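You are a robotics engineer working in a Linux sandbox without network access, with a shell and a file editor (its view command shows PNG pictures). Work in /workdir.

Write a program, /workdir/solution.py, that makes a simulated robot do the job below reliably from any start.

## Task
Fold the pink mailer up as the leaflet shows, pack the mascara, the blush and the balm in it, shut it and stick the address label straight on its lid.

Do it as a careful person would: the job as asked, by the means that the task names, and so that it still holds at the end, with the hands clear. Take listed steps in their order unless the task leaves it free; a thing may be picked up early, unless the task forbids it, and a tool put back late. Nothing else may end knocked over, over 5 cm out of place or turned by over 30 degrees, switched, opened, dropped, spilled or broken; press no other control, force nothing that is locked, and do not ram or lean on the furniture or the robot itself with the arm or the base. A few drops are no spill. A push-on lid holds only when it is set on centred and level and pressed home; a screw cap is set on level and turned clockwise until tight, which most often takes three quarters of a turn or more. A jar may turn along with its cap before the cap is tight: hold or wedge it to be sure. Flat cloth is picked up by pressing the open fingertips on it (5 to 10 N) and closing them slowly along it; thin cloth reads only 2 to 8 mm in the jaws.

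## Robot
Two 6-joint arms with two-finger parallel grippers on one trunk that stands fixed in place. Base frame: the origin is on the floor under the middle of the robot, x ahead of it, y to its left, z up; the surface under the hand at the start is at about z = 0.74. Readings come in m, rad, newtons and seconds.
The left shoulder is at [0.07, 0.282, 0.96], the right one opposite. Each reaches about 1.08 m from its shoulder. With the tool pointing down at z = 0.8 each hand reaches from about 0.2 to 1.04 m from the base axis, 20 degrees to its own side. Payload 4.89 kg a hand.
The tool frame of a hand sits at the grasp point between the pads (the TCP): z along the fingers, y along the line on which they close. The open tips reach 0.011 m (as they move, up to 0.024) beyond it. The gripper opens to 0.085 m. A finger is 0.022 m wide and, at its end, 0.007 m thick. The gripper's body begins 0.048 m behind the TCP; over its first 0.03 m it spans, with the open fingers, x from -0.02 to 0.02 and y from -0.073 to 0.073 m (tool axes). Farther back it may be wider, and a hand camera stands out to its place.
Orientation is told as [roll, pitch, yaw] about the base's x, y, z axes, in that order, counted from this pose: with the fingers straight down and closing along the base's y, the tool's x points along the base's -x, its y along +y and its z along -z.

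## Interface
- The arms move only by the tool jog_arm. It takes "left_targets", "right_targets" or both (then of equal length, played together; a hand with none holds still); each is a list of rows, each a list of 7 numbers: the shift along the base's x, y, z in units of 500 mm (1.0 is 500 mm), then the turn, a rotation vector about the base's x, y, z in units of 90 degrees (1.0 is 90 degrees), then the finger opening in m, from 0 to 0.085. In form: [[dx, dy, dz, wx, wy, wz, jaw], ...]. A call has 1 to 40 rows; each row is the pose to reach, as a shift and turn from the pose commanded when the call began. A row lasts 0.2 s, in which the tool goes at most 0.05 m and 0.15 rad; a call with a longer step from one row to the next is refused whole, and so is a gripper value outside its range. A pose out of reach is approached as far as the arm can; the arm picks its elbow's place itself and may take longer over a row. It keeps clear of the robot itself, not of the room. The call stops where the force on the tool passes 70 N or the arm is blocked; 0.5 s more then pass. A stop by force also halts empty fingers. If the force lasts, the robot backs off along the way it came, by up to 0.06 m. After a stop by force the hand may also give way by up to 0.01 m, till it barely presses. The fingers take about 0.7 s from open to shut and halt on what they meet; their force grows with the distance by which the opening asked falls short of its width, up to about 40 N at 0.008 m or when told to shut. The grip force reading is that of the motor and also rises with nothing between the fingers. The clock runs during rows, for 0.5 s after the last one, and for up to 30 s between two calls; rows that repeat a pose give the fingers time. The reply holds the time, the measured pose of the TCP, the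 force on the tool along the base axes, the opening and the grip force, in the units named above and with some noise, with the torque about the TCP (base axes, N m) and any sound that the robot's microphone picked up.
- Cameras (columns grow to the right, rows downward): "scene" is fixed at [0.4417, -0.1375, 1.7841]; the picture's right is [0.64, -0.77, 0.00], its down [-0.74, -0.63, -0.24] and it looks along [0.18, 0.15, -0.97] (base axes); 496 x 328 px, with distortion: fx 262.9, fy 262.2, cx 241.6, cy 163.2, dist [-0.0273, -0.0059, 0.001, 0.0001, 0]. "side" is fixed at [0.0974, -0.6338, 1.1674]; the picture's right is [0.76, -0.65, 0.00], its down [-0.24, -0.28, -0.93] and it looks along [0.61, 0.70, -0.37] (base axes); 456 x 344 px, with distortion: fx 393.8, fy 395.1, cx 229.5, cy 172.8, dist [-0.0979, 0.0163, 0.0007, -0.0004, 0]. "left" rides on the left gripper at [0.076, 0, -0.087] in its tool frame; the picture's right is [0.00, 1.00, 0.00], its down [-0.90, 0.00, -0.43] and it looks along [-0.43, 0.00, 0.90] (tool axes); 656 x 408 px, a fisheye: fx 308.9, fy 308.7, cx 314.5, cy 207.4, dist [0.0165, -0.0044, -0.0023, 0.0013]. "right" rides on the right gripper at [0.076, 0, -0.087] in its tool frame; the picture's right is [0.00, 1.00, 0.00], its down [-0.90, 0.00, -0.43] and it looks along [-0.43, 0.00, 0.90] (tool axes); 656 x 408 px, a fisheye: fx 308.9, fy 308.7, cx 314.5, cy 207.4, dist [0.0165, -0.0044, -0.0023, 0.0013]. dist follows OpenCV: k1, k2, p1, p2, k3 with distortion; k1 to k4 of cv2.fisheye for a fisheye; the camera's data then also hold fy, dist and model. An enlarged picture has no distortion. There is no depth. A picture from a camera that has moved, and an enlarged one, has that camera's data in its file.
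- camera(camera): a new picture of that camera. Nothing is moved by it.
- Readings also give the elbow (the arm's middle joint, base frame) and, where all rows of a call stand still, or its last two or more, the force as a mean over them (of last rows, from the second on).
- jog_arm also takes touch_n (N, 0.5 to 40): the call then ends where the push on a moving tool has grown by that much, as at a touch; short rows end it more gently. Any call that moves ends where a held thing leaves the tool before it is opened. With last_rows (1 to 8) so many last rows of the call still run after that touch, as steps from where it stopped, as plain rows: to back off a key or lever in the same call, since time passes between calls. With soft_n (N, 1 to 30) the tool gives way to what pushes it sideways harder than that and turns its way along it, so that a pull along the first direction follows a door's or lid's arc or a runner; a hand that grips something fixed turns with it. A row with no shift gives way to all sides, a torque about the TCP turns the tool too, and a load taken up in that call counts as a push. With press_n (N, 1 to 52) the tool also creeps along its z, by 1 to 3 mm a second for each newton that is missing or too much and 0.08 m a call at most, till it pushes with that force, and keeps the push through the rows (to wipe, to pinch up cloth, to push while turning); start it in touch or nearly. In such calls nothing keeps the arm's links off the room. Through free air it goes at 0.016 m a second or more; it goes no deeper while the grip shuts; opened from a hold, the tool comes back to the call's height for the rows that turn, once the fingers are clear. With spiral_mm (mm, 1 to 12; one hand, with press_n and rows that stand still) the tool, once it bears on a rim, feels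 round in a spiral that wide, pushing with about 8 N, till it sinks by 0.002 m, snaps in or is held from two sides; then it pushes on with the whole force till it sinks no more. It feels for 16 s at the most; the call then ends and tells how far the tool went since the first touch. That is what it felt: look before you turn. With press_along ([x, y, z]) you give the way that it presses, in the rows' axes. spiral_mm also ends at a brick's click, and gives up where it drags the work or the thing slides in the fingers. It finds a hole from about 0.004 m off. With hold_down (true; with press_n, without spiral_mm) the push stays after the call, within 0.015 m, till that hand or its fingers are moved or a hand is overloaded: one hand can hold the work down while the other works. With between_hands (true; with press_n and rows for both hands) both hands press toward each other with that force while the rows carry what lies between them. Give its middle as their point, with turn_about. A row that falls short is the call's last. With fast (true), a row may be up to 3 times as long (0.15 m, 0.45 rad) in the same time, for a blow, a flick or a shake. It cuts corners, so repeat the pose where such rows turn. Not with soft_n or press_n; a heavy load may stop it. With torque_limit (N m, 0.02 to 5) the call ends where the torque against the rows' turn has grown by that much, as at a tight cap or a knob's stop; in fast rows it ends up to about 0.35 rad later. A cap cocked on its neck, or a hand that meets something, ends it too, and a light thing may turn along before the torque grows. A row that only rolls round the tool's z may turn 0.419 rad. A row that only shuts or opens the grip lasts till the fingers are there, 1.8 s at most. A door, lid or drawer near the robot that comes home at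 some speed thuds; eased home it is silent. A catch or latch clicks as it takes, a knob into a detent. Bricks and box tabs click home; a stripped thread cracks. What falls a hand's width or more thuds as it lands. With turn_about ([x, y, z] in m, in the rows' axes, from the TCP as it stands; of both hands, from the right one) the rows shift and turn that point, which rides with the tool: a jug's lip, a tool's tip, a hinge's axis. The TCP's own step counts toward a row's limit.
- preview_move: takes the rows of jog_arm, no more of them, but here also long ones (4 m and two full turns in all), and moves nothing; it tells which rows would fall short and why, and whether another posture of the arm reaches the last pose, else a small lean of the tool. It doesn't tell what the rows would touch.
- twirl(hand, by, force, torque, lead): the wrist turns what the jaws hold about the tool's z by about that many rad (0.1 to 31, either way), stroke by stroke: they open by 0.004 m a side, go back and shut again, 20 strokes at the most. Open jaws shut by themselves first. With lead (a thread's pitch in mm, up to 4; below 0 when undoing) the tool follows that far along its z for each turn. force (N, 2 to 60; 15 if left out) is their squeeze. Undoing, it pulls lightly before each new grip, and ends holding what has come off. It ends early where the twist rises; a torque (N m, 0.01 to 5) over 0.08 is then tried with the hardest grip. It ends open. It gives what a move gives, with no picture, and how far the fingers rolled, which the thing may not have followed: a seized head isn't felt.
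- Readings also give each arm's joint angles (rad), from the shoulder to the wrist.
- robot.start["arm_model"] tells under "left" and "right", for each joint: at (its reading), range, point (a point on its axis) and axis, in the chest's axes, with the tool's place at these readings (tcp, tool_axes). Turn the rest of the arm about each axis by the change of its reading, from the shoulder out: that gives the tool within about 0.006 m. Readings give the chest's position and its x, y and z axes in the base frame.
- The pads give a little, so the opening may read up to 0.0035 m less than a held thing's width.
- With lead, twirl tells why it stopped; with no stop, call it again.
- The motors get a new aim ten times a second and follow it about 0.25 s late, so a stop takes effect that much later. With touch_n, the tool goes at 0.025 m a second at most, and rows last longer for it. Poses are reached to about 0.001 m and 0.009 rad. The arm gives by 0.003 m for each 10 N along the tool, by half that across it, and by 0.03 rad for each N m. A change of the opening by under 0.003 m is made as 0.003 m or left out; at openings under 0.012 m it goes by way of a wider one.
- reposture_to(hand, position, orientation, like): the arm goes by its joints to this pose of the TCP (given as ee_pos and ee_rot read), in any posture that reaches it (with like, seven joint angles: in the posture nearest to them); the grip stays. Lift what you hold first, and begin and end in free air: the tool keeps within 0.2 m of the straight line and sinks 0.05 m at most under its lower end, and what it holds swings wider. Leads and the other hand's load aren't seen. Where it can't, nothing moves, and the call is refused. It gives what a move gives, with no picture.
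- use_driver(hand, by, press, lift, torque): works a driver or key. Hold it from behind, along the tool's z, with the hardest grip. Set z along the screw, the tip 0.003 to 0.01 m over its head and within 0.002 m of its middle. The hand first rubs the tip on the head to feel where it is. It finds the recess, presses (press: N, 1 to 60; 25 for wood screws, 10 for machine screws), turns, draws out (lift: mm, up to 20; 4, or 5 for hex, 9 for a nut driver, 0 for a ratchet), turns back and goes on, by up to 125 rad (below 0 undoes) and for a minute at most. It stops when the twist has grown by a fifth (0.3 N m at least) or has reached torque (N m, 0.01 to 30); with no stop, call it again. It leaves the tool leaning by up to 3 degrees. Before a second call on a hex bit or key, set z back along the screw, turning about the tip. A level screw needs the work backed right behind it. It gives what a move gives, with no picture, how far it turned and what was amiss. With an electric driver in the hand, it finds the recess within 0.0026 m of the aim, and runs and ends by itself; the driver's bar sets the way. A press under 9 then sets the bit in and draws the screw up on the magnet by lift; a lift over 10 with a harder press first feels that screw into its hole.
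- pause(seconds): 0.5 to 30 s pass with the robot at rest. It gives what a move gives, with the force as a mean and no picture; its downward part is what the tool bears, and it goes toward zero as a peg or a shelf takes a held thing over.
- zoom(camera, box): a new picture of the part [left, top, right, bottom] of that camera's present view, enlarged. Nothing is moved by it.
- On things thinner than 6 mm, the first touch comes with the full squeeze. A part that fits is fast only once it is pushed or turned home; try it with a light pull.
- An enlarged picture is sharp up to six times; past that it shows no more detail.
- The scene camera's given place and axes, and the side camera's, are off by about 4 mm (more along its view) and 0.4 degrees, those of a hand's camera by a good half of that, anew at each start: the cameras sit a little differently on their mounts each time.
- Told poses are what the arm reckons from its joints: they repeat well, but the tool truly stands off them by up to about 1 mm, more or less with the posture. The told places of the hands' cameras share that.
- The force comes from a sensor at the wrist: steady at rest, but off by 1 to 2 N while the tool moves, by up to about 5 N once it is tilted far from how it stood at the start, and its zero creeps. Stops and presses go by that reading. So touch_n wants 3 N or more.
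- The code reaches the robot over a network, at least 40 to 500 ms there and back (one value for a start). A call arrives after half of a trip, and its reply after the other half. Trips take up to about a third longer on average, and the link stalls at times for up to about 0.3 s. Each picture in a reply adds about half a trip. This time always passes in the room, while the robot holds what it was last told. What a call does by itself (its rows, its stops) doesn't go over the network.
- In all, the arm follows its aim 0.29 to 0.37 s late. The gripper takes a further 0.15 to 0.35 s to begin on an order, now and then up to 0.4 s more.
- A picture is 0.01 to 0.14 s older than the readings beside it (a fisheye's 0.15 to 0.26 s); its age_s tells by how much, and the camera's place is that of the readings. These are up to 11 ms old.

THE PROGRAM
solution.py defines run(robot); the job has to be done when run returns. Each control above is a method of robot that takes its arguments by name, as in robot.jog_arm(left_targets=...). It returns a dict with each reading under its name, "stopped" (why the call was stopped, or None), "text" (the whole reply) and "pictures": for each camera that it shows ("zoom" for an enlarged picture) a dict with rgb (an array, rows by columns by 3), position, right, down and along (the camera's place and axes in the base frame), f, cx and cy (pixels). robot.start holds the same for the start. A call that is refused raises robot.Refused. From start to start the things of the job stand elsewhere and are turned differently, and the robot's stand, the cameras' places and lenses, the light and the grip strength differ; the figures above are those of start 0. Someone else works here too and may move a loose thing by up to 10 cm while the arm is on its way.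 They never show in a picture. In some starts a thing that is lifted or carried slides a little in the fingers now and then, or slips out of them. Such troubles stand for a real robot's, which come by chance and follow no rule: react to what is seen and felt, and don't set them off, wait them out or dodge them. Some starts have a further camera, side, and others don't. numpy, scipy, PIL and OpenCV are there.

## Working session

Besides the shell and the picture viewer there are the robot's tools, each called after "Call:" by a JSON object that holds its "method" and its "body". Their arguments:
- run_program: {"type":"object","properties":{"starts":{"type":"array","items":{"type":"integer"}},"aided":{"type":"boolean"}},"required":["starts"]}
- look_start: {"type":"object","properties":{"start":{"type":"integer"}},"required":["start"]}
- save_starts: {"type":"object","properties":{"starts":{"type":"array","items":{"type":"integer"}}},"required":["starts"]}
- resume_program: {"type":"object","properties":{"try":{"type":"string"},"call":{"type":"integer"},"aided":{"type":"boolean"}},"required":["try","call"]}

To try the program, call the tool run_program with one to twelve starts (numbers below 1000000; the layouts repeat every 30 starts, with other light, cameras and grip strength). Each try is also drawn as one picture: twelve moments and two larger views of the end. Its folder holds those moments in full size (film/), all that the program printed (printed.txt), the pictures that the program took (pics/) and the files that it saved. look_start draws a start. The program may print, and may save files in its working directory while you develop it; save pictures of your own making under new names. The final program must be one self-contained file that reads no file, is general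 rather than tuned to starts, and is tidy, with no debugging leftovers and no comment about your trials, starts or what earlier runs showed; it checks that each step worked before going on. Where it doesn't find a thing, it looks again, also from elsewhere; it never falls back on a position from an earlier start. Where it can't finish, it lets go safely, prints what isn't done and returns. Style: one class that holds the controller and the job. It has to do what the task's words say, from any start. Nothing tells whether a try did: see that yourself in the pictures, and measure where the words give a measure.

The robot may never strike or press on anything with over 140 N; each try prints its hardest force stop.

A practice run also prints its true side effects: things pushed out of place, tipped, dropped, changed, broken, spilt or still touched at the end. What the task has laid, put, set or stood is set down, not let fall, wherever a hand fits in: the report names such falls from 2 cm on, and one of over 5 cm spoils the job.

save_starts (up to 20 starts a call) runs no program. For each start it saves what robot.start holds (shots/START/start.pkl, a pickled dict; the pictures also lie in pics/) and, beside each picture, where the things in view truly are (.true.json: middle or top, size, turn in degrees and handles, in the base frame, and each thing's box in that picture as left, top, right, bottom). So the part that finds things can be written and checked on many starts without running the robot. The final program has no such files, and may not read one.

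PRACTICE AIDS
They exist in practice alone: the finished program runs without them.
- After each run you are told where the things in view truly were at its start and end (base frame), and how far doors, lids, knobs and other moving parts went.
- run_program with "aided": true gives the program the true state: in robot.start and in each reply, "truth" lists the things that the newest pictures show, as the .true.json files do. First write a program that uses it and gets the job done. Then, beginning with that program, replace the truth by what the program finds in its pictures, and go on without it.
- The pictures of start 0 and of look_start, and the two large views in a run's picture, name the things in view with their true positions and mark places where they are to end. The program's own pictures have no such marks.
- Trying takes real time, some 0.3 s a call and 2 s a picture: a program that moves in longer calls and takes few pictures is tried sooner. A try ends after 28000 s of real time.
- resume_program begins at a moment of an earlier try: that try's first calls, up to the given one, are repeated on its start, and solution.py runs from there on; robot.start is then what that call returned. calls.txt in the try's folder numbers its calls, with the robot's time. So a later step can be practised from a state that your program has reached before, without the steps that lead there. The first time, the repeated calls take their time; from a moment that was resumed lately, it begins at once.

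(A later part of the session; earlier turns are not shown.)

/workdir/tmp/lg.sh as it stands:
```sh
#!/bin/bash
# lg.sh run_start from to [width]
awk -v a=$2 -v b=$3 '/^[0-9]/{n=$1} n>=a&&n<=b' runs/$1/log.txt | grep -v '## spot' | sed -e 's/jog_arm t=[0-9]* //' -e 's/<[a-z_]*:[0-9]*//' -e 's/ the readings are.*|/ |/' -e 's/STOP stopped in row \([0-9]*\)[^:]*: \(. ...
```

```bash
cd /workdir && cat src/e_fold.py
```

```text
    # ------------------------------------------------------------------ folding

    def edge_y(self, x):
        """Where the table's edge runs under the mailer, at its X."""
        place = self.places["mailer"]
        return (place[0] + x * cos(place[2]) - self.table_edge) / sin(place[2])

    def fold_front_wall(self):
        """The wall juts out over the table's edge; a finger comes up under it and bends it well past upright."""
        def push(angle):
            lean = np.interp(angle, [30, 90], [25, 0])
            along, behind = forward(90 - angle), forward(-angle)
            corner = np.array([-28, -61.5, 1.2]) - 1.2 * behind - 5.5 * forward(lean - 90)
            if angle > 90:
                return self.pose(corner + 51 * along, cam=180)
            depth = np.interp(angle, [0, 90], [24, 12])
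            return self.pose(corner + 62.5 * along - depth * forward(lean), cam=180, lean=(-90, lean))

        self.bring(self.table_edge + FRONT_DEPTH)
        self.make_way()
        self.hold_down("right", 5, 40, lean=(90, 20), cam=0)
        self.expect({"front wall": 70})
        self.move({"left": [self.pose((-150, -130, 140), jaw=0)]
                   + [self.pose(tip, 180, (-90, 25)) for tip in ((-28, -155, 40), (-28, -145, -38))]})
        self.move({"left": [push(angle) for angle in range(-12, 140, 6)]}, step=20, rest=2)
        self.move({"left": [push(120), push(100), self.pose((-28, -75, 100), 180), self.pose((-200, -60, 200))]})
        self.let_go("right")

    def raise_back_wall(self):
        """Tip the mailer over the table's edge, get a finger under its raised lid and bend the back wall up."""
        lean = (180, 52)

        def tip_over(z, tilt, x=0, y=0):
            return self.pose((x, self.edge_y(0) + y, z), lean=(-90, tilt), jaw=0)

        def push(angle):
            gap = 1.5 + 13 * sin(angle) + max(31 * cos(angle), -9 * cos(angle))
            return self.pose(np.array([-122, 61.5, 1.2]) + 137 * forward(angle - 90) - gap * forward(angle), 0, lean)

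        self.bring(self.table_edge + SIDES_DEPTH)
        self.make_way()
        self.expect({"back wall": 35, "left lid wing": 15})
        self.move({"left": [self.pose((-170, 100, 140), -45, (180, 25), jaw=0), self.pose((-185, 190, 50), 0, lean)],
                   "right": [tip_over(150, 0, x=60), tip_over(60, 0)]})
        self.move({"right": tip_over(10, 0)})
        self.move({"right": tip_over(-5, 0)}, step=5, rest=1)
        self.move({"right": tip_over(-5, 22)}, swing=0.05, rest=1)
        self.move({"left": [self.pose((-170, 192, 13), 0, lean), self.pose((-122, 192, 13), 0, lean), push(20)]})
        self.move({"right": [tip_over(-5, 10), tip_over(30, 10)]}, step=10, swing=0.05)
        self.move({"right": tip_over(30, 15, -20, 40)})
        self.move({"right": tip_over(-3, 15, -20, 40)}, step=8, rest=1)
        self.move({"left": [push(angle) for angle in np.linspace(20, 98, 10)]}, rest=2)
        self.move({"left": [push(angle) for angle in np.linspace(95, 40, 5)]})
        self.move({"left": [self.pose((-185, 190, 65), 0, lean), self.pose((-220, 150, 200), -45, (180, 25))],
                   "right": tip_over(100, 10, y=20)})

    def push_lid(self, angle):
        """Pose of the left hand behind the end of the straight lid, with the back wall at this angle."""
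        lean = np.interp(angle, [40, 80], [13, 0])
        reach = 240 * forward(angle - 90) - 22 * forward(-lean) if angle < 90 else 218 * forward(angle - 90)
        tip = np.array([0, 61.5, 1.2]) + reach - 1.5 * forward(angle) + 11 * forward(-90 - lean)
        return self.pose(tip, lean=(90, lean), jaw=0)

    def fold_back_wall(self):
        start = self.folds["back wall"] - 8
        behind = 61.5 + 240 * cos(start) + 25
        self.make_way()
        self.expect({"back wall": 66})
        self.move({"left": [self.pose((x, behind, 240 * sin(start) + z), jaw=0) for x, z in ((-190, 90), (0, 90), (0, 0))]})
        self.hold_down("right", 158, 12, lean=(0, 42))
        self.move({"left": [self.push_lid(angle) for angle in np.linspace(start, 142, 22)]}, rest=2)
        self.move({"left": [self.push_lid(angle) for angle in np.linspace(142, 58, 8)]})
        self.rise(["left"])
        self.let_go("right")

    def fold_ears(self, hand):
        """Bend in both ears on a hand's side, while the other hand pins the base."""
        sign = SIDE[hand]

        def at(tip, end):
            # At the back ear the hand also leans forward, away from the lid's wing.
            return self.pose(tip, lean=(OUTWARD[hand] - sign * 15 * (end > 0), 40), jaw=0)

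        def push(end, wall, angle):
            up, inward = forward(end * (wall - 90)), forward(end * wall)
            along, normal = sign * X * cos(angle) + inward * sin(angle), inward * cos(angle) - sign * X * sin(angle)
            spot = np.array([sign * 99.5, end * 61.5, 1.2]) + 36 * up + 38 * along
            pad = np.abs(turn(Z, self.places["mailer"][2]) @ normal @ at(spot, end)[1]) @ (11, 5.4, 0)
            return at(spot - normal * (1.5 + pad), end)

        if self.places["mailer"][0] < EARS_X - 12:
            self.bring(EARS_X)
        self.make_way()
        self.hold_down(OTHER[hand], -sign * 30, 15, lean=(OUTWARD[OTHER[hand]], 20))
        self.move({hand: at((sign * 190, 0, 110), 0)})
        for end, name in ((-1, "front"), (1, "back")):
            wall = self.folds[f"{name} wall"]
            if self.folds[f"{hand} {name} ear"] < EAR_REST:
                self.expect({f"{hand} {name} ear": 70})
                near = [at((sign * x, end * y, z), end) for x, y, z in ((185, 60, 70), (170, 120, 45))]
                self.move({hand: near + [push(end, wall, angle) for angle in (-30, *range(-10, 141, 10))]}, rest=2)
                self.move({hand: [push(end, wall, angle) for angle in range(120, 50, -20)]
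                           + [at((sign * 170, end * 45, 60), end)]})
        self.let_go(OTHER[hand])

    def pin_base(self, hand):
        """Pin the base from one side, leaving room for the other hand on the opposite side wall."""
        self.make_way()
        self.hold_down(hand, SIDE[hand] * 30, -5, lean=(OUTWARD[hand], 22), cam=OUTWARD[hand])

    def lift_flap(self, hand, top):
        """Path that takes a finger under a side flap and up to top; a flat flap is met beyond the table's edge."""
        sign = SIDE[hand]
        y = np.clip(self.edge_y(sign * 215) - 22, -56, -44)

        def under(angle):
            lean = np.interp(angle, [10, 75], [35, 10])
            depth = np.interp(angle, [75, 95], [28, 40])
            x = 103 + 134 * cos(angle) + 1.5 * sin(angle) - depth * sin(lean) + 13 * cos(lean)
            z = 1.2 + 134 * sin(angle) - 1.5 * cos(angle) - depth * cos(lean) - 13 * sin(lean)
            part = np.interp(angle, [30, 70], [0, 1])
            return self.pose((sign * x, y + part * (-20 - y), z), lean=(OUTWARD[hand] - sign * 10 * part, lean), jaw=0)

        above, beside, below = (self.pose((sign * x, y, z), lean=(OUTWARD[hand], 35), jaw=0)
                                for x, z in ((230, 170), (265, 40), (255, -45)))
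        rest = self.folds[f"{hand} outer wall"]
        if rest < FLAP_REST:
            return [above, beside, below, *map(under, (-8, 0, 8, *range(15, top + 1, 5)))]
        return [above, beside, *map(under, np.linspace(np.clip(rest - 12, 15, 40), top, 11))]

    def raise_flap(self, hand):
        """Crease a side flap upward, so that it will not jam against the ears once these stand upright."""
        if abs(self.edge_y(SIDE[hand] * 215) + SIDES_DEPTH) > 12:
            self.bring(self.table_edge + SIDES_DEPTH)
        path = self.lift_flap(hand, 95)
        self.pin_base(OTHER[hand])
        self.expect({f"{hand} outer wall": 40})
        self.move({hand: path + path[-5:-14:-4] + path[:1]})
        self.let_go(OTHER[hand])

    def roll_pose(self, hand, outer, curl):
        """Open hand whose outer finger stays behind the outer wall while the inner one draws the inner wall down.

        outer is the outer wall's angle and curl that of the inner wall against it.
        """
        def ray(angle):
            return np.array([cos(angle), sin(angle)])

        top = outer + min(99, curl * np.interp(curl, [60, 125], [0.6, 0.8]))
        reach = np.interp(curl, [80, 140, 160, 180], [42, 55, 56, 51])
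        x, z = ((103, 1.2) + 63.5 * ray(outer) + 6.5 * ray(top) + reach * ray(outer + curl)
                + 1.5 * ray(outer + curl - 90) + (np.interp(curl, [70, 100], [5, 0]), 0))
        jaw = np.clip(104.7 - x, 9.5, 64) if curl > 85 else 64
        return self.pose((SIDE[hand] * (x + jaw / 2), 20, z + 11 * sin(ROLL_LEAN)), lean=(-90, ROLL_LEAN), jaw=jaw)

    def draw_walls_upright(self, hand):
        """Stand the front and back walls up by drawing the slanted top edges of a hand's ears together.

        The two edges lie farther apart than the hand opens, so the back one is fetched first.
        """
        def grab(wall, lift):
            """Distance from the box's middle, and height, of the finger that lies on an ear."""
            return np.array([55.5 - 43.5 * sin(wall) + 51.5 * cos(wall), 43.5 * cos(wall) + 51.5 * sin(wall) + lift])

        def at(x, back, front):
            span = (back[0] + front[0], back[1] - front[1])
            tip = (SIDE[hand] * x, (back[0] - front[0]) / 2, (back[1] + front[1]) / 2)
            tilt = np.degrees(np.arctan2(span[1], span[0]))
            return self.pose(tip, OUTWARD[hand], (-90, tilt), min(83, np.hypot(*span)))

        back, front = (np.clip(self.folds[f"{end} wall"], 50, 70) for end in ("back", "front"))
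        x = 103 + 45 * cos(np.mean([self.folds[f"{hand} {end} ear"] for end in ("back", "front")]))
        waiting = np.array([81 - grab(back, 0)[0], 76])
        fetch = [at(x, grab(back, -3), waiting), at(x, grab(back + 7, -3), (waiting + grab(front, 9)) / 2),
                 at(x, grab(back + 14, -3), grab(front, 7)), at(x, grab(back + 14, -3), grab(front, -3))]
        # The ears are also drawn inward, or they would press the side flap down.
        squeeze = [at(x - inward, grab(b, -4), grab(f, -5)) for inward, b, f in
                   np.linspace((0, back + 14, front), (18, 87, 89), 5)[1:]]
        self.move({hand: [at(x, grab(back, z), waiting + (0, z)) for z in (55, 8)]}, rest=1)
        self.move({hand: fetch + squeeze}, step=2, rest=1)

    def lock_side(self, hand):
        """Stand a side wall up, roll its inner wall over the ears and press its tabs into their slots."""
        helper = OTHER[hand]
        first = self.folds[f"{helper} outer wall"] < 80
        if first and self.edge_y(0) > 15 - LOCK_DEPTH:
            self.bring(self.table_edge + LOCK_DEPTH, slack=3)
        path = self.lift_flap(hand, 70)
        self.pin_base(helper)
        self.expect({f"{hand} outer wall": 90, f"{hand} wall top": 90, f"{hand} inner wall": 90})
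        self.move({hand: path + [self.roll_pose(hand, *angles)
                                 for angles in ((80, 15), (86, 28), (88, 40), (88, 52), (90, 65), (90, 80))]})
        self.let_go(helper)
        self.move({helper: self.raised(helper, 70)})
        if first:
            self.draw_walls_upright(helper)
        for curls in ((95, 110, 125), (135, 145, 152, 158, 164), (170, 175, 180)):
            self.move({hand: [self.roll_pose(hand, 90, curl) for curl in curls]}, step=4)
            if self.load(hand) > 14 and curls[-1] < 180:
                raise RuntimeError("the inner wall does not roll in")
        self.seat_tabs(hand, 2 if first else 4)
        self.folds.update({f"{hand} front ear": 90, f"{hand} back ear": 90})
        self.expect({"front wall": 85, "back wall": 85})

    def seat_tabs(self, hand, clicks):
        """Pinch the doubled wall and press on it with the palm, until so many tabs have clicked home in all."""
        def at(z, jaw):
            return self.pose((SIDE[hand] * 99.8, 20, z), lean=(-90, ROLL_LEAN), jaw=jaw)

        self.grip([hand], 6, rest=4)
        for depth in (8, 4, 1):
            self.move({hand: at(depth, 6)}, step=3, rest=2)
            # The pinch lines the tabs up with their slots, but also keeps them from sliding in.
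            self.grip([hand], 14, rest=3)
            if self.clicks >= clicks:
                break
            self.grip([hand], 6, rest=3)
        self.move({hand: at(22, 14)}, rest=1)
        self.grip([hand], 50)
        self.move({hand: [at(100, 50), self.pose((SIDE[hand] * 170, -30, 160))]})
        self.let_go(OTHER[hand])
        if self.clicks < clicks:
            raise RuntimeError("the tabs did not click home")

    def locked(self, hand, clicks):
        return self.folded(80, f"{hand} outer wall") and self.clicks >= clicks
```

```bash
cd /workdir && cat src/f_close.py; cat tmp/build.py
```

```text
    # ------------------------------------------------------------------ packing and shutting

    def move_mailer(self, goal):
        """Pinch the left wall and slide the box to the goal; the hand keeps hold of it."""
        def pinch(z, jaw, place=None):
            return self.pose((-99.7, -22, z), jaw=jaw, place=place)

        self.make_way()
        self.move({"left": [pinch(150, 35), pinch(80, 35)]}, rest=1)
        if self.move({"left": pinch(38, 35)}, touch_n=6):
            raise RuntimeError("the fingers came down on the wall")
        self.grip(["left"], 0)
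        if not 6 < self.width("left") < 14:
            raise RuntimeError("the wall is not in the fingers")
        self.move({"left": pinch(38, 0, goal)}, step=20, rest=1, carrying=True)
        self.places["mailer"] = np.array(goal, float)

    def crease_tuck(self):
        """Bend the tuck flap far over, and the lid back so that the box stays open for packing."""
        def pinch(lid, tuck, out=27, jaw=0):
            tip = LID_HINGE + LID_LENGTH * forward(lid) + out * forward(lid + tuck) + 45 * X
            return self.oriented(tip, forward(lid + tuck), X, jaw)

        self.move_mailer((PACK_X, self.work_y, FACING))
        lid, tuck = self.folds["back wall"] - 90 + self.folds["lid"], self.folds["tuck flap"]
        self.move({"right": [self.pose((200, 20, HIGH + 20), -45), pinch(lid, tuck, 85, 60), pinch(lid, tuck, 27, 60)]})
        self.move({"right": pinch(lid, tuck)}, rest=2)
        if self.width("right") < 0.5:
            raise RuntimeError("the tuck flap is not in the fingers")
        self.expect({"lid": -24, "tuck flap": 65})
        self.move({"right": [pinch(*angles) for angles in np.linspace((lid, tuck), (-55, 128), 13)]}, step=12, rest=1)
        self.move({"right": [pinch(*angles) for angles in np.linspace((-55, 128), (-27, 66), 6)]}, step=15)
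        self.grip(SIDE, 32)
        self.move({"right": [pinch(-27, 66, 85, 32), self.pose((200, 0, 260), -45)], "left": self.raised("left", 110)})

    def packed(self, name):
        """Whether a cosmetic is seen lying on the floor of the box."""
        pictures = self.look()
        length, width, height, _ = ITEMS[name]
        x, y = np.meshgrid(np.arange(-92, 93, 2), np.arange(-56, 57, 2))
        floor = to_base(self.places["mailer"], np.stack([x, y, np.full(x.shape, height + 3)], -1))
        seen = [self.sample(picture["maps"][name], self.project(picture, floor)) > 1 for picture in pictures]
        return 4 * np.any(seen, axis=0).sum() > 0.4 * length * width

    def pack(self, name):
        hand, lean = self.grasp(name)
        _, width, _, (x, y) = ITEMS[name]
        jaw, tilt = self.jaw[hand], x / 55 * 13

        def over(z):
            return self.pose((x, y, z), lean=(180, tilt), jaw=jaw)

        beside = self.pose((SIDE[hand] * 190, -40, 120), jaw=jaw)
        self.move({hand: [self.raised(hand, 110), beside, over(110), over(40)]}, carrying=True)
        self.set_down(hand, name, over(3.2 + GRIP_HEIGHT + width / 2 * abs(sin(tilt))))
        jaw = self.jaw[hand]
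        self.move({hand: [over(130), self.pose((SIDE[hand] * 190, -40, 150), jaw=jaw)]})

    def wing_pose(self, hand, lid, wing, out=0, jaw=0):
        """Pose for pinching a lid wing, with the lid tipped forward by lid and the wing bent by wing."""
        across = SIDE[hand] * X * cos(wing) + forward(lid + 90) * sin(wing)
        wrist = forward(lid) * cos(35) + across * sin(35)
        tip = LID_HINGE + SIDE[hand] * 93 * X + 72 * forward(lid) + 33 * across + out * wrist
        return self.oriented(tip, wrist, across, jaw)

    def straddle_pose(self, lid, tuck, out=0):
        """Open hand across the lid's front corner, one finger on the lid and one on the tuck flap."""
        corner = LID_HINGE + LID_LENGTH * forward(lid) + 25 * X
        on_lid = corner - 35 * forward(lid) - 1.5 * forward(lid + 90)
        on_tuck = corner + 35 * forward(lid + tuck) - 1.5 * forward(lid + tuck + 90)
        wrist = forward(lid + tuck / 2 - 90)
        return self.oriented((on_lid + on_tuck) / 2 + out * wrist, wrist, X, np.linalg.norm(on_tuck - on_lid))

    def push_lid_pose(self, lid, jaw=64, lean=0):
        spot = LID_HINGE + 84 * forward(lid) + 25 * X - 1.5 * forward(lid + 90)
        return self.oriented(spot + jaw / 2 * forward(lean + 90), forward(lean), X, jaw)

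    def shut_lid(self):
        """Both hands fold the wings in and start the lid down; then one guides the tuck flap in and presses."""
        lid, tuck = self.folds["back wall"] - 90 + self.folds["lid"], self.folds["tuck flap"]
        wings = {hand: self.folds[f"{hand} lid wing"] for hand in SIDE}
        self.make_way()
        self.move({hand: [self.pose((sign * 230, 0, 230), -90 + sign * 45, jaw=50),
                          self.wing_pose(hand, lid, wings[hand], 70, 50), self.wing_pose(hand, lid, wings[hand], 0, 50)]
                   for hand, sign in SIDE.items()})
        self.move({hand: self.wing_pose(hand, lid, wings[hand]) for hand in SIDE}, rest=2)
        if min(map(self.width, SIDE)) < 0.5:
            raise RuntimeError("a wing is not in the fingers")
        self.expect({"lid": 90, "tuck flap": 90, "left lid wing": 90, "right lid wing": 90})
        self.move({hand: [self.wing_pose(hand, lid, wing) for wing in np.linspace(wings[hand], 100, 8)]
                   for hand in SIDE})
        self.move({hand: [self.wing_pose(hand, angle, 100) for angle in np.linspace(lid, HANDOVER, 10)]
                   for hand in SIDE}, step=12)
        self.move({"right": self.wing_pose("right", HANDOVER, 96, 0, 16)}, rest=2)
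        self.move({"right": [self.wing_pose("right", HANDOVER, 96, 45, 16), self.pose((150, -70, 200), lean=(-90, 30)),
                             self.pose((110, -30, 250), -45), self.straddle_pose(HANDOVER, tuck, 60),
                             self.straddle_pose(HANDOVER, tuck)]})
        self.move({"left": self.wing_pose("left", HANDOVER, 96, 0, 16)}, rest=2)
        self.move({"left": [self.wing_pose("left", HANDOVER, 96, 45, 16), self.pose((-190, -80, 170), lean=(-90, 30))]})
        self.move({"right": [self.straddle_pose(*angles) for angles in (
            (42, 68), (47, 74), (52, 84), (55, 95), (57, 105), (59, 112), (62, 112), (65, 112), (68, 110), (71, 106))]},
            step=10, rest=1)
        self.move({"right": [self.push_lid_pose(72, 55, 25), self.push_lid_pose(74, 64, 12)]}, step=10)
        self.move({"right": [self.push_lid_pose(angle) for angle in (80, 86, 89, 91, 93)]}, step=6, rest=1)

    # ------------------------------------------------------------------ labelling

    def label_pose(self, y, z, jaw=0, place=None):
        """Right hand laid nearly flat, to hold the label's front edge by its faces."""
        return self.pose((0, y, z), self.twist, (self.twist - 90, 62), jaw, place)

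    def approach_label(self):
        """Come at the label's edge squarely or, where the arm would meet the robot, somewhat from one side."""
        feeder = self.places["label"]
        for self.twist in (0, -15, -30, 15):
            path = [self.pose((0, -100, 170), -45, (-90, 30), 30, feeder),
                    *(self.label_pose(y, z, 30, feeder) for y, z in ((-85, 125), (-70, 81), (-35, 81)))]
            if "fall short" not in self.robot.preview_move(right_targets=self.targets("right", path))["text"]:
                return self.move({"right": path}, rest=1)
        raise RuntimeError("the label is out of reach")

    def stick_label(self):
        """Draw the label off its feeder by the jutting edge, lay it on the lid and pin it before letting go."""
        self.look()
        self.locate("label")
        feeder = self.places["label"]
        self.approach_label()
        self.grip(["right"], 0)
        self.move({"right": [self.label_pose(y, z, place=feeder) for y, z in ((-38, 88), (-45, 105), (-65, 150))]},
                  step=8, carrying=True)
        self.move({"right": [self.label_pose(-25, 150), self.label_pose(-22, 118)],
                   "left": self.pose((-150, 20, 110), 180, (180, 30), jaw=0)}, rest=1, carrying=True)
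        self.move({"right": [self.label_pose(y, z) for y, z in ((-25, 105), (-31, 90), (-34, 76))]},
                  step=8, carrying=True)
        self.move({"left": [self.pose((x, 35, z), 180, (140, 25), jaw=0) for x, z in ((-60, 100), (0, 85), (0, 74))]})
        self.move({"left": self.pose((0, 35, 58), 180, (140, 25), jaw=0)}, step=4, touch_n=6)
        self.move({"right": self.label_pose(-31, 82, 13)}, rest=2)
        self.move({"right": self.label_pose(-60, 82, 13)}, step=6)
        self.move({"right": [self.label_pose(-100, 110, 13), self.pose((220, -40, 200))]})
        self.let_go("left")

    def labelled(self):
        """Whether the label is seen on the lid."""
        pictures = self.look()
        x, y = np.meshgrid(np.arange(-85, 86, 2), np.arange(-50, 51, 2))
        lid = to_base(self.places["mailer"], np.stack([x, y, np.full(x.shape, LID_TOP)], -1))
        white = [self.sample(picture["maps"]["stuck label"], self.project(picture, lid)) > 1 for picture in pictures]
        return 4 * np.all(white, axis=0).sum() > 0.5 * np.prod(LABEL_SIZE)

    def smooth_label(self):
        """Press the label on all over, which also presses the lid home."""
        self.make_way()
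        self.move({"left": self.pose((0, 0, 150), jaw=0)})
        for x, y in ((0, 0), (-33, 33), (33, 33), (33, -33), (0, -33), (-33, -33)):
            self.move({"left": [self.pose((x, y, z), jaw=0) for z in (80, 72)]})
            self.move({"left": self.pose((x, y, 52), jaw=0)}, step=4, touch_n=10)
            self.move({"left": self.pose((x, y, 80), jaw=0)})
        self.smoothed = True

    # ------------------------------------------------------------------ the job

    def plan(self):
        """The steps in their order: what is to be done, how, and how to tell that it is done."""
        steps = [
            ("find everything", self.survey, lambda: self.table_edge is not None),
            ("make room for the mailer", self.make_room, lambda: not self.crowded()),
            ("fold the front wall up", self.fold_front_wall, partial(self.folded, 58, "front wall")),
            ("raise the back wall", self.raise_back_wall, partial(self.folded, 22, "back wall")),
            ("fold the back wall up", self.fold_back_wall, partial(self.folded, 58, "back wall"))]
        steps += [(f"fold the {hand} ears in", partial(self.fold_ears, hand),
                   partial(self.folded, EAR_REST, f"{hand} front ear", f"{hand} back ear")) for hand in ("right", "left")]
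        steps += [(f"raise the {hand} flap", partial(self.raise_flap, hand),
                   partial(self.folded, FLAP_REST + 8, f"{hand} outer wall")) for hand in SIDE]
        # The left wing is already bent a little; it clears the left flap only while the lid still leans back.
        steps += [(f"lock the {hand} side wall", partial(self.lock_side, hand), partial(self.locked, hand, clicks))
                  for hand, clicks in (("left", 2), ("right", 4))]
        steps += [("crease the tuck flap", self.crease_tuck, partial(self.folded, 45, "tuck flap"))]
        steps += [(f"pack the {name}", partial(self.pack, name), partial(self.packed, name)) for name in ITEMS]
        steps += [
            ("shut the lid", self.shut_lid, partial(self.folded, 80, "lid", "tuck flap", "left lid wing", "right lid wing")),
            ("lay the label on the lid", self.stick_label, self.labelled),
            ("press the label on", self.smooth_label, lambda: self.smoothed)]
        return steps

    def achieve(self, title, action, done):
        for _ in range(TRIES):
            if done():
                return
            try:
                action()
            except (RuntimeError, self.robot.Refused) as trouble:
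                print(f"Could not {title}: {trouble}")
                self.back_off()
        if not done():
            raise RuntimeError(f"no success in {TRIES} tries")

    def run(self):
        steps = self.plan()
        for index, step in enumerate(steps):
            try:
                self.achieve(*step)
            except (RuntimeError, self.robot.Refused) as trouble:
                print(f"Giving up ({trouble}). Not done: " + "; ".join(title for title, *_ in steps[index:]))
                break
        with suppress(RuntimeError, self.robot.Refused):
            self.back_off()


def run(robot):
    MailerJob(robot).run()
"""build.py final | dev [LAST] | resume RUN CALL [LAST]"""
import sys,glob,pickle
src=''.join(open(f).read() for f in sorted(glob.glob('/workdir/src/*.py')))
a=sys.argv[1:]
if a[0]!='final':
    state,first,last,call=None,'','',0
    if a[0]=='resume':
        d=f'/workdir/runs/{a[1]}'; call=int(a[2]); state=open(f'{d}/state_{call}.pkl','rb').read(); first=a[4] if len(a)>4 else pickle.loads(state)[0]; last=a[3] if len(a)>3 else ''
        print(d,first)
    elif len(a)>1: last=a[1]
    src+=f"\nSTATE={state!r}\nFIRST={first!r}\nLAST={last!r}\nCALL0={call}\n"+open('/workdir/tmp/dev.py').read()
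compile(src,'s','exec'); open('/workdir/solution.py','w').write(src)
```

```bash
cd /workdir && tmp/lg.sh 062_start13 0 400 200
```

```text
133 view_mailer:493 L[-115,52,290] F[0,0,0] w85.1 R[115,48,290] F[-1,0,1] w85.1 | M478,52,-89 Bw55 LFe73 LBe73 LLg47 RFe70 RBe70
## look share 0.96 at [477.6, 51.5, -89.1] err -0.4,-0.5,-0.1 Fwall 58 Bwall 56/55 LFear 73/73 LBear 70/73 LLwing 47/47 RFear 70/70 RBear 73/70
## STEP raise the left flap call 135
136 make_way:279 L[-237,27,303] F[0,0,0] w85.1 R[243,19,303] F[-1,0,0] w85.1 | M478,52,-89 Bw55 LFe73 LBe73 LLg47 RFe70 RBe70
137 slide:708 L[-169,13,150] F[1,0,1] w0.0 R[170,11,150] F[0,0,0] w0.0 | M478,52,-89 Bw55 LFe73 LBe73 LLg47 RFe70 RBe70
138 slide:709 L[-170,14,10] F[0,0,1] w0.0 R[171,11,10] F[0,-1,0] w0.0 | M478,52,-89 Bw55 LFe73 LBe73 LLg47 RFe70 RBe70
139 slide:710 L[-170,14,3] F[1,-2,12] w0.0 R[171,11,3] F[0,-3,11] w0.0 | M478,52,-89 Bw55 LFe73 LBe73 LLg47 RFe70 RBe70
140 slide:712 L[-169,-46,3] F[-1,5,12] w0.0 R[171,-55,3] F[0,5,11] w0.0 | M421,51,-90 Bw55 LFe73 LBe73 LLg47 RFe70 RBe70
141 slide:713 L[-168,-49,30] F[0,0,0] w0.0 R[171,-58,30] F[0,0,0] w0.0 | M420,51,-91 Bw55 LFe73 LBe73 LLg47 RFe70 RBe70
142 rise:273 L[-170,8,267] F[1,0,1] w0.0 R[171,4,267] F[0,0,0] w0.0 | M420,51,-91 Bw55 LFe73 LBe73 LLg46 RFe70 RBe70
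143 view_mailer:493 L[-115,51,290] F[0,0,1] w84.8 R[115,50,290] F[0,-1,1] w85.1 | M420,51,-91 Bw56 LFe73 LBe73 LLg46 RFe70 RBe70
## look share 0.93 at [419.5, 50.5, -90.4] err -0.5,-0.5,0.6 Fwall 58 Bwall 56/56 LFear 74/73 LBear 68/73 LLwing 47/46 RFear 71/70 RBear 73/70
146 make_way:279 L[-240,79,303] F[1,1,0] w84.8 R[240,82,303] F[0,-1,0] w85.1 | M420,51,-91 Bw56 LFe73 LBe73 LLg46 RFe70 RBe70
147 hold_down:259 R[31,-5,10] F[0,-1,0] w0.0 | M420,51,-91 Fw59 Bw56 LFe73 LBe73 LLg46 RFe70 RBe70
148 hold_down:260 R[30,-5,7] F[2,-6,25] w0.0 | M420,51,-91 Fw59 Bw56 LFe73 LBe73 LLg46 RFe70 RBe70
149 raise_flap:865 L[-221,-42,108] F[1,0,0] w0.0 R[30,-5,7] F[3,-5,25] w0.0 | M420,51,-91 Fw59 Bw56 LFe73 LBe73 LLg46 LOw40 RFe70 RBe70
150 raise_flap:865 L[-230,-44,170] F[1,0,0] w0.0 R[30,-5,7] F[2,-5,25] w0.0 | M420,51,-91 Fw59 Bw56 LFe73 LBe73 LLg46 LOw40 RFe70 RBe70
151 let_go:265 R[30,-6,41] F[0,-1,-1] w0.0 | M420,51,-91 Fw59 Bw56 LFe73 LBe73 LLg46 LOw40 RFe70 RBe70
152 rise:273 L[-229,-44,270] F[1,1,0] w0.0 R[30,-6,268] F[0,-1,0] w0.0 | M420,51,-91 Fw59 Bw56 LFe73 LBe73 LLg46 LOw40 RFe70 RBe70
153 view_mailer:493 L[-114,49,290] F[0,0,0] w85.1 R[115,51,291] F[0,-1,1] w85.1 | M420,51,-91 Fw59 Bw56 LFe73 LBe73 LLg46 LOw40 RFe70 RBe70
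## look share 0.93 at [419.8, 50.8, -90.4] err -0.2,-0.2,0.6 Fwall 58/59 Bwall 56/56 LFear 75/73 LBear 68/73 LLwing 46/46 LOwall 42/40 RFear 70/70 RBear 73/70
## STEP raise the right flap call 155
156 make_way:279 L[-240,78,303] F[1,1,1] w85.1 R[240,82,304] F[0,0,0] w85.1 | M420,51,-91 Fw59 Bw56 LFe73 LBe73 LLg46 LOw40 RFe70 RBe70
157 hold_down:259 L[-30,-5,10] F[1,0,1] w0.0 | M420,51,-91 Fw59 Bw56 LFe73 LBe73 LLg46 LOw40 RFe70 RBe70
158 hold_down:260 L[-30,-5,6] F[0,-4,27] w0.0 | M420,51,-91 Fw59 Bw56 LFe73 LBe73 LLg46 LOw40 RFe70 RBe70
159 raise_flap:865 L[-30,-5,6] F[0,-3,24] w0.0 R[222,-42,108] F[0,0,0] w0.0 | M420,51,-91 Fw59 Bw56 LFe73 LBe73 LLg46 LOw40 RFe71 RBe70
160 raise_flap:865 L[-30,-5,6] F[0,-4,24] w0.0 R[230,-44,170] F[-1,0,0] w0.0 | M420,51,-91 Fw59 Bw56 LFe73 LBe73 LLg46 LOw40 RFe71 RBe70
161 let_go:265 L[-30,-5,43] F[0,0,0] w0.0 | M420,51,-91 Fw59 Bw56 LFe73 LBe73 LLg46 LOw40 RFe71 RBe70
162 rise:273 L[-30,-5,268] F[1,0,0] w0.0 R[230,-44,271] F[0,-1,0] w0.0 | M420,51,-91 Fw59 Bw56 LFe73 LBe73 LLg46 LOw40 RFe71 RBe70
163 view_mailer:493 L[-115,49,291] F[0,0,1] w84.8 R[115,51,290] F[0,-1,0] w85.1 | M420,51,-91 Fw59 Bw56 LFe73 LBe73 LLg46 LOw40 RFe71 RBe70
## look share 0.94 at [419.9, 51.0, -90.5] err -0.1,-0.0,0.5 Fwall 58/59 Bwall 56/56 LFear 75/73 LBear 69/73 LLwing 47/46 LOwall 42/40 RFear 70/71 RBear 72/70 ROwall 41/0
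## STEP lock the left side wall call 165
166 make_way:279 L[-240,78,303] F[1,0,0] w84.8 R[241,82,303] F[0,0,1] w85.1 | M420,51,-91 Fw59 Bw56 LFe73 LBe73 LLg46 LOw40 RFe71 RBe70
167 slide:708 L[-52,4,150] F[0,0,1] w0.0 R[52,5,151] F[1,-1,0] w0.0 | M420,51,-91 Fw59 Bw56 LFe73 LBe73 LLg46 LOw40 RFe71 RBe70
168 slide:709 L[-52,5,10] F[0,0,1] w0.0 R[52,5,10] F[0,0,1] w0.0 | M420,51,-91 Fw59 Bw56 LFe73 LBe73 LLg46 LOw40 RFe71 RBe70 ROw40
169 slide:710 L[-53,5,3] F[0,-1,12] w0.0 R[52,5,4] F[1,-2,11] w0.0 | M420,51,-91 Fw59 Bw56 LFe73 LBe73 LLg46 LOw40 RFe71 RBe70 ROw40
170 slide:712 L[-53,75,3] F[-4,-5,13] w0.0 R[54,77,4] F[4,-5,12] w0.0 | M492,50,-90 Fw59 Bw56 LFe73 LBe73 LLg46 LOw38 RFe70 RBe69 ROw38
171 slide:713 L[-52,76,30] F[0,1,0] w0.0 R[53,77,31] F[0,0,0] w0.0 | M492,50,-90 Fw59 Bw56 LFe73 LBe73 LLg46 LOw38 RFe70 RBe69 ROw38
172 rise:273 L[-53,11,268] F[0,0,0] w0.0 R[53,12,267] F[0,-1,0] w0.0 | M492,50,-90 Fw59 Bw56 LFe73 LBe73 LLg46 LOw38 RFe70 RBe69 ROw38
173 view_mailer:493 L[-115,50,290] F[0,0,0] w85.1 R[115,50,290] F[-1,-1,0] w85.1 | M492,50,-90 Fw59 Bw56 LFe73 LBe73 LLg46 LOw38 RFe70 RBe69 ROw38
## look share 0.94 at [492.2, 50.1, -90.2] err 0.2,0.1,-0.2 Fwall 58/59 Bwall 56/56 LFear 74/73 LBear 69/73 LLwing 46/46 LOwall 39/38 RFear 70/70 RBear 73/69 ROwall 38/38
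176 make_way:279 L[-240,7,303] F[0,0,0] w85.1 R[240,10,303] F[-1,-1,0] w85.1 | M492,50,-90 Fw59 Bw56 LFe73 LBe73 LLg46 LOw38 RFe70 RBe69 ROw38
177 hold_down:259 R[30,-5,10] F[-1,0,1] w0.0 | M492,50,-90 Fw59 Bw56 LFe73 LBe73 LLg46 LOw38 RFe70 RBe69 ROw38
178 hold_down:260 R[30,-5,7] F[2,-6,25] w0.0 | M492,51,-90 Fw59 Bw56 LFe73 LBe73 LLg46 LOw38 RFe70 RBe69 ROw38
179 lock_side:918 L[-92,20,86] F[0,0,6] w65.2 R[30,-5,7] F[2,-6,25] w0.0 | M492,51,-90 Fw59 Bw56 LFe115 LBe113 LLg46 LOw102 LWt22 LIw36 RFe70 RBe69 ROw38
180 let_go:265 L[-91,20,85] F[0,0,4] w65.2 R[30,-5,42] F[0,0,0] w0.0 | M492,51,-90 Fw59 Bw56 LFe115 LBe113 LLg46 LOw102 LWt21 LIw39 RFe70 RBe69 ROw38
181 lock_side:921 L[-91,20,84] F[0,0,5] w64.8 R[30,-5,112] F[-1,-1,0] w0.0 | M492,51,-90 Fw59 Bw56 LFe114 LBe113 LLg46 LOw102 LWt21 LIw40 RFe70 RBe69 ROw38
182 draw_walls_upright:906 L[-92,20,84] F[0,0,4] w64.8 R[117,8,79] F[0,-1,1] w82.1 | M492,50,-90 Fw59 Bw56 LFe114 LBe113 LLg46 LOw102 LWt21 LIw40 RFe70 RBe69 ROw38
183 draw_walls_upright:907 R[100,2,52] F[2,0,8] w29.5 | M491,51,-91 Fw59 Bw56 LLg41 LWt33 LIw42 RFe87 ROw38
184 lock_side:925 L[-79,19,41] F[0,0,2] w51.7 R[99,2,51] F[1,-1,6] w29.5 | M491,51,-91 Fw59 Bw56 LLg41 LWt73 LIw52 RFe88 ROw38
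185 lock_side:925 L[-90,20,20] F[7,0,9] w26.5 R[99,2,51] F[1,-1,5] w29.5 | M491,49,-91 Fw59 Bw56 LLg41 LWt98 LIw62 RFe87 RBe88 ROw38
186 lock_side:925 L[-99,20,21] F[2,-1,9] w14.8 R[99,2,51] F[0,-2,9] w29.2 | M491,52,-91 Fw59 Bw56 LLg41 LWt72 LIw102 RFe85 RBe83 ROw29
187 grip:254 L[-101,20,20] F[-2,0,7] w9.5 R[99,2,51] F[0,0,6] w29.2 | M491,51,-91 Fw59 Bw56 LLg41 LWt72 LIw108 RFe85 RBe83 ROw28
188 seat_tabs:939 L[-101,20,13] F[-3,0,12] w9.5 R[99,2,51] F[0,-1,6] w29.2 g0heard: click, click | M491,51,-91 Fw59 Bw56 LLg41 LWt80 LIw100 RFe85 RBe83 ROw28
189 grip:254 L[-101,20,13] F[1,0,0] w13.7 R[99,2,51] F[0,-1,7] w29.2 | M491,51,-91 Fw59 Bw56 LLg41 LWt80 LIw99 RFe85 RBe83 ROw28
190 seat_tabs:945 L[-99,20,17] F[1,0,0] w13.7 R[99,2,51] F[0,-1,6] w29.2 | M491,51,-91 Fw59 Bw56 LLg41 LWt80 LIw99 RFe85 RBe83 ROw28
191 grip:254 L[-99,18,20] F[1,0,0] w49.7 R[99,2,51] F[0,-1,6] w29.2 | M491,51,-91 Fw59 Bw56 LLg41 LWt80 LIw99 RFe85 RBe83 ROw28
192 seat_tabs:947 L[-170,-30,163] F[0,0,0] w49.7 R[99,2,51] F[0,-1,7] w29.2 | M491,51,-91 LLg42 LWt80 LIw99 RFe85 RBe83 ROw28
193 let_go:265 R[100,1,93] F[0,-1,0] w28.1 STOP3 the held thing left | M491,51,-91 LLg42 LWt80 LIw99 RFe85 RBe83 ROw28
194 let_go:265 R[100,1,93] F[0,-1,0] w27.5 | M491,51,-91 LLg42 LWt80 LIw99 RFe85 RBe83 ROw28
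195 rise:273 L[-170,-30,269] F[0,-1,0] w49.7 R[99,0,268] F[0,-1,0] w28.1 | M491,51,-91 LLg42 LWt80 LIw99 RFe85 RBe83 ROw28
196 view_mailer:493 L[-116,49,290] F[0,0,1] w85.1 R[114,51,290] F[0,-1,0] w85.1 | M491,51,-91 LLg42 LWt80 LIw99 RFe85 RBe83 ROw28
## look share 0.74 at [493.4, 50.7, -91.1] err 2.4,-0.3,-0.1 LLwing 44/42 LWtop 90/80 LIwall 90/99 RFear 69/85 RBear 73/83 ROwall 29/28
## STEP lock the right side wall call 198
199 make_way:279 L[-240,2,303] F[1,0,0] w85.1 R[240,11,303] F[-1,-1,0] w85.1 | M491,51,-91 LLg42 LWt80 LIw99 RFe85 RBe83 ROw28
200 hold_down:259 L[-30,-5,11] F[0,0,1] w0.0 | M491,51,-91 LLg42 LWt80 LIw99 RFe85 RBe83 ROw28
201 hold_down:260 L[-30,-5,6] F[0,-6,24] w0.0 | M491,51,-91 LLg42 LWt80 LIw99 RFe85 RBe83 ROw28
202 lock_side:918 L[-30,-5,6] F[0,-5,24] w0.0 R[91,19,85] F[1,0,1] w64.4 | M492,51,-91 LLg42 LWt80 LIw99 RFe85 RWt62 RIw13
203 let_go:265 L[-30,-5,42] F[1,0,0] w0.0 | M492,54,-90 LLg42 LWt80 LIw99 RFe85 RWt64 RIw12
204 lock_side:921 L[-30,-6,112] F[0,0,0] w0.0 | M492,54,-90 LLg42 LWt80 LIw99 RWt65 RIw11
205 lock_side:925 R[78,20,40] F[0,0,2] w51.7 | M491,60,-90 LLg42 LWt80 LIw99 RWt100 RIw31
206 lock_side:925 R[91,20,19] F[-4,-1,8] w27.2 | M493,51,-91 LLg42 LWt80 LIw99 RWt99 RIw61
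207 lock_side:925 R[100,20,19] F[1,-1,5] w15.1 | M492,48,-91 LLg42 LWt80 LIw99 RWt72 RIw102
208 grip:254 R[100,20,19] F[0,-1,5] w9.2 | M493,51,-91 LLg42 LWt80 LIw99 RWt70 RIw110
209 seat_tabs:939 R[100,21,13] F[1,-1,14] w9.5 g13heard: click, click | M493,51,-91 LLg42 LWt80 LIw99 RWt81 RIw100
210 grip:254 R[100,21,13] F[0,0,-1] w13.7 | M493,51,-91 LLg42 LWt80 LIw99 RWt81 RIw98
211 seat_tabs:945 R[100,19,16] F[0,0,-1] w13.7 | M493,51,-91 LLg42 LWt80 LIw99 RWt81 RIw98
212 grip:254 R[100,18,19] F[0,-1,-1] w50.8 | M493,51,-91 LLg42 LWt80 LIw99 RWt81 RIw98
213 seat_tabs:947 R[170,-30,163] F[-1,-1,0] w50.8 | M493,51,-91 LLg42 LWt80 LIw99 RWt81 RIw98
214 let_go:265 L[-30,-5,157] F[0,0,0] w0.0 | M493,51,-91 LLg42 LWt80 LIw99 RWt81 RIw98
215 rise:273 L[-30,-5,268] F[1,0,0] w0.0 R[170,-30,270] F[0,-1,0] w50.8 | M493,51,-91 LLg42 LWt80 LIw99 RWt81 RIw98
216 view_mailer:493 L[-115,48,290] F[1,0,0] w84.8 R[115,52,290] F[0,-2,0] w85.1 | M493,51,-91 LLg42 LWt80 LIw99 RWt81 RIw98
## look share 0.66 at [495.1, 49.9, -91.1] err 2.1,-1.1,-0.1 LLwing 43/42 LWtop 90/80 LIwall 90/99 RWtop 90/81 RIwall 90/98
## look share 0.66 at [495.0, 49.9, -91.1] err 2.0,-1.1,-0.1 LLwing 43/42 LWtop 90/80 LIwall 90/99 RWtop 90/81 RIwall 90/98
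219 search:528 L[-283,201,330] F[0,0,1] w84.8 R[377,213,330] F[-1,-1,0] w85.1 | M493,51,-91 LLg42 LWt80 LIw99 RWt81 RIw98
223 view_mailer:493 L[-115,48,290] F[0,0,0] w84.8 R[115,52,290] F[0,-1,0] w85.1 | M493,51,-91 LLg42 LWt80 LIw99 RWt81 RIw98
## look share 0.94 at [492.6, 50.1, -91.2] err -0.4,-0.9,-0.2 Fwall 89/90 Bwall 89/89 LLwing 43/42 LWtop 90/80 LIwall 90/99 RWtop 97/81 RIwall 90/98
```

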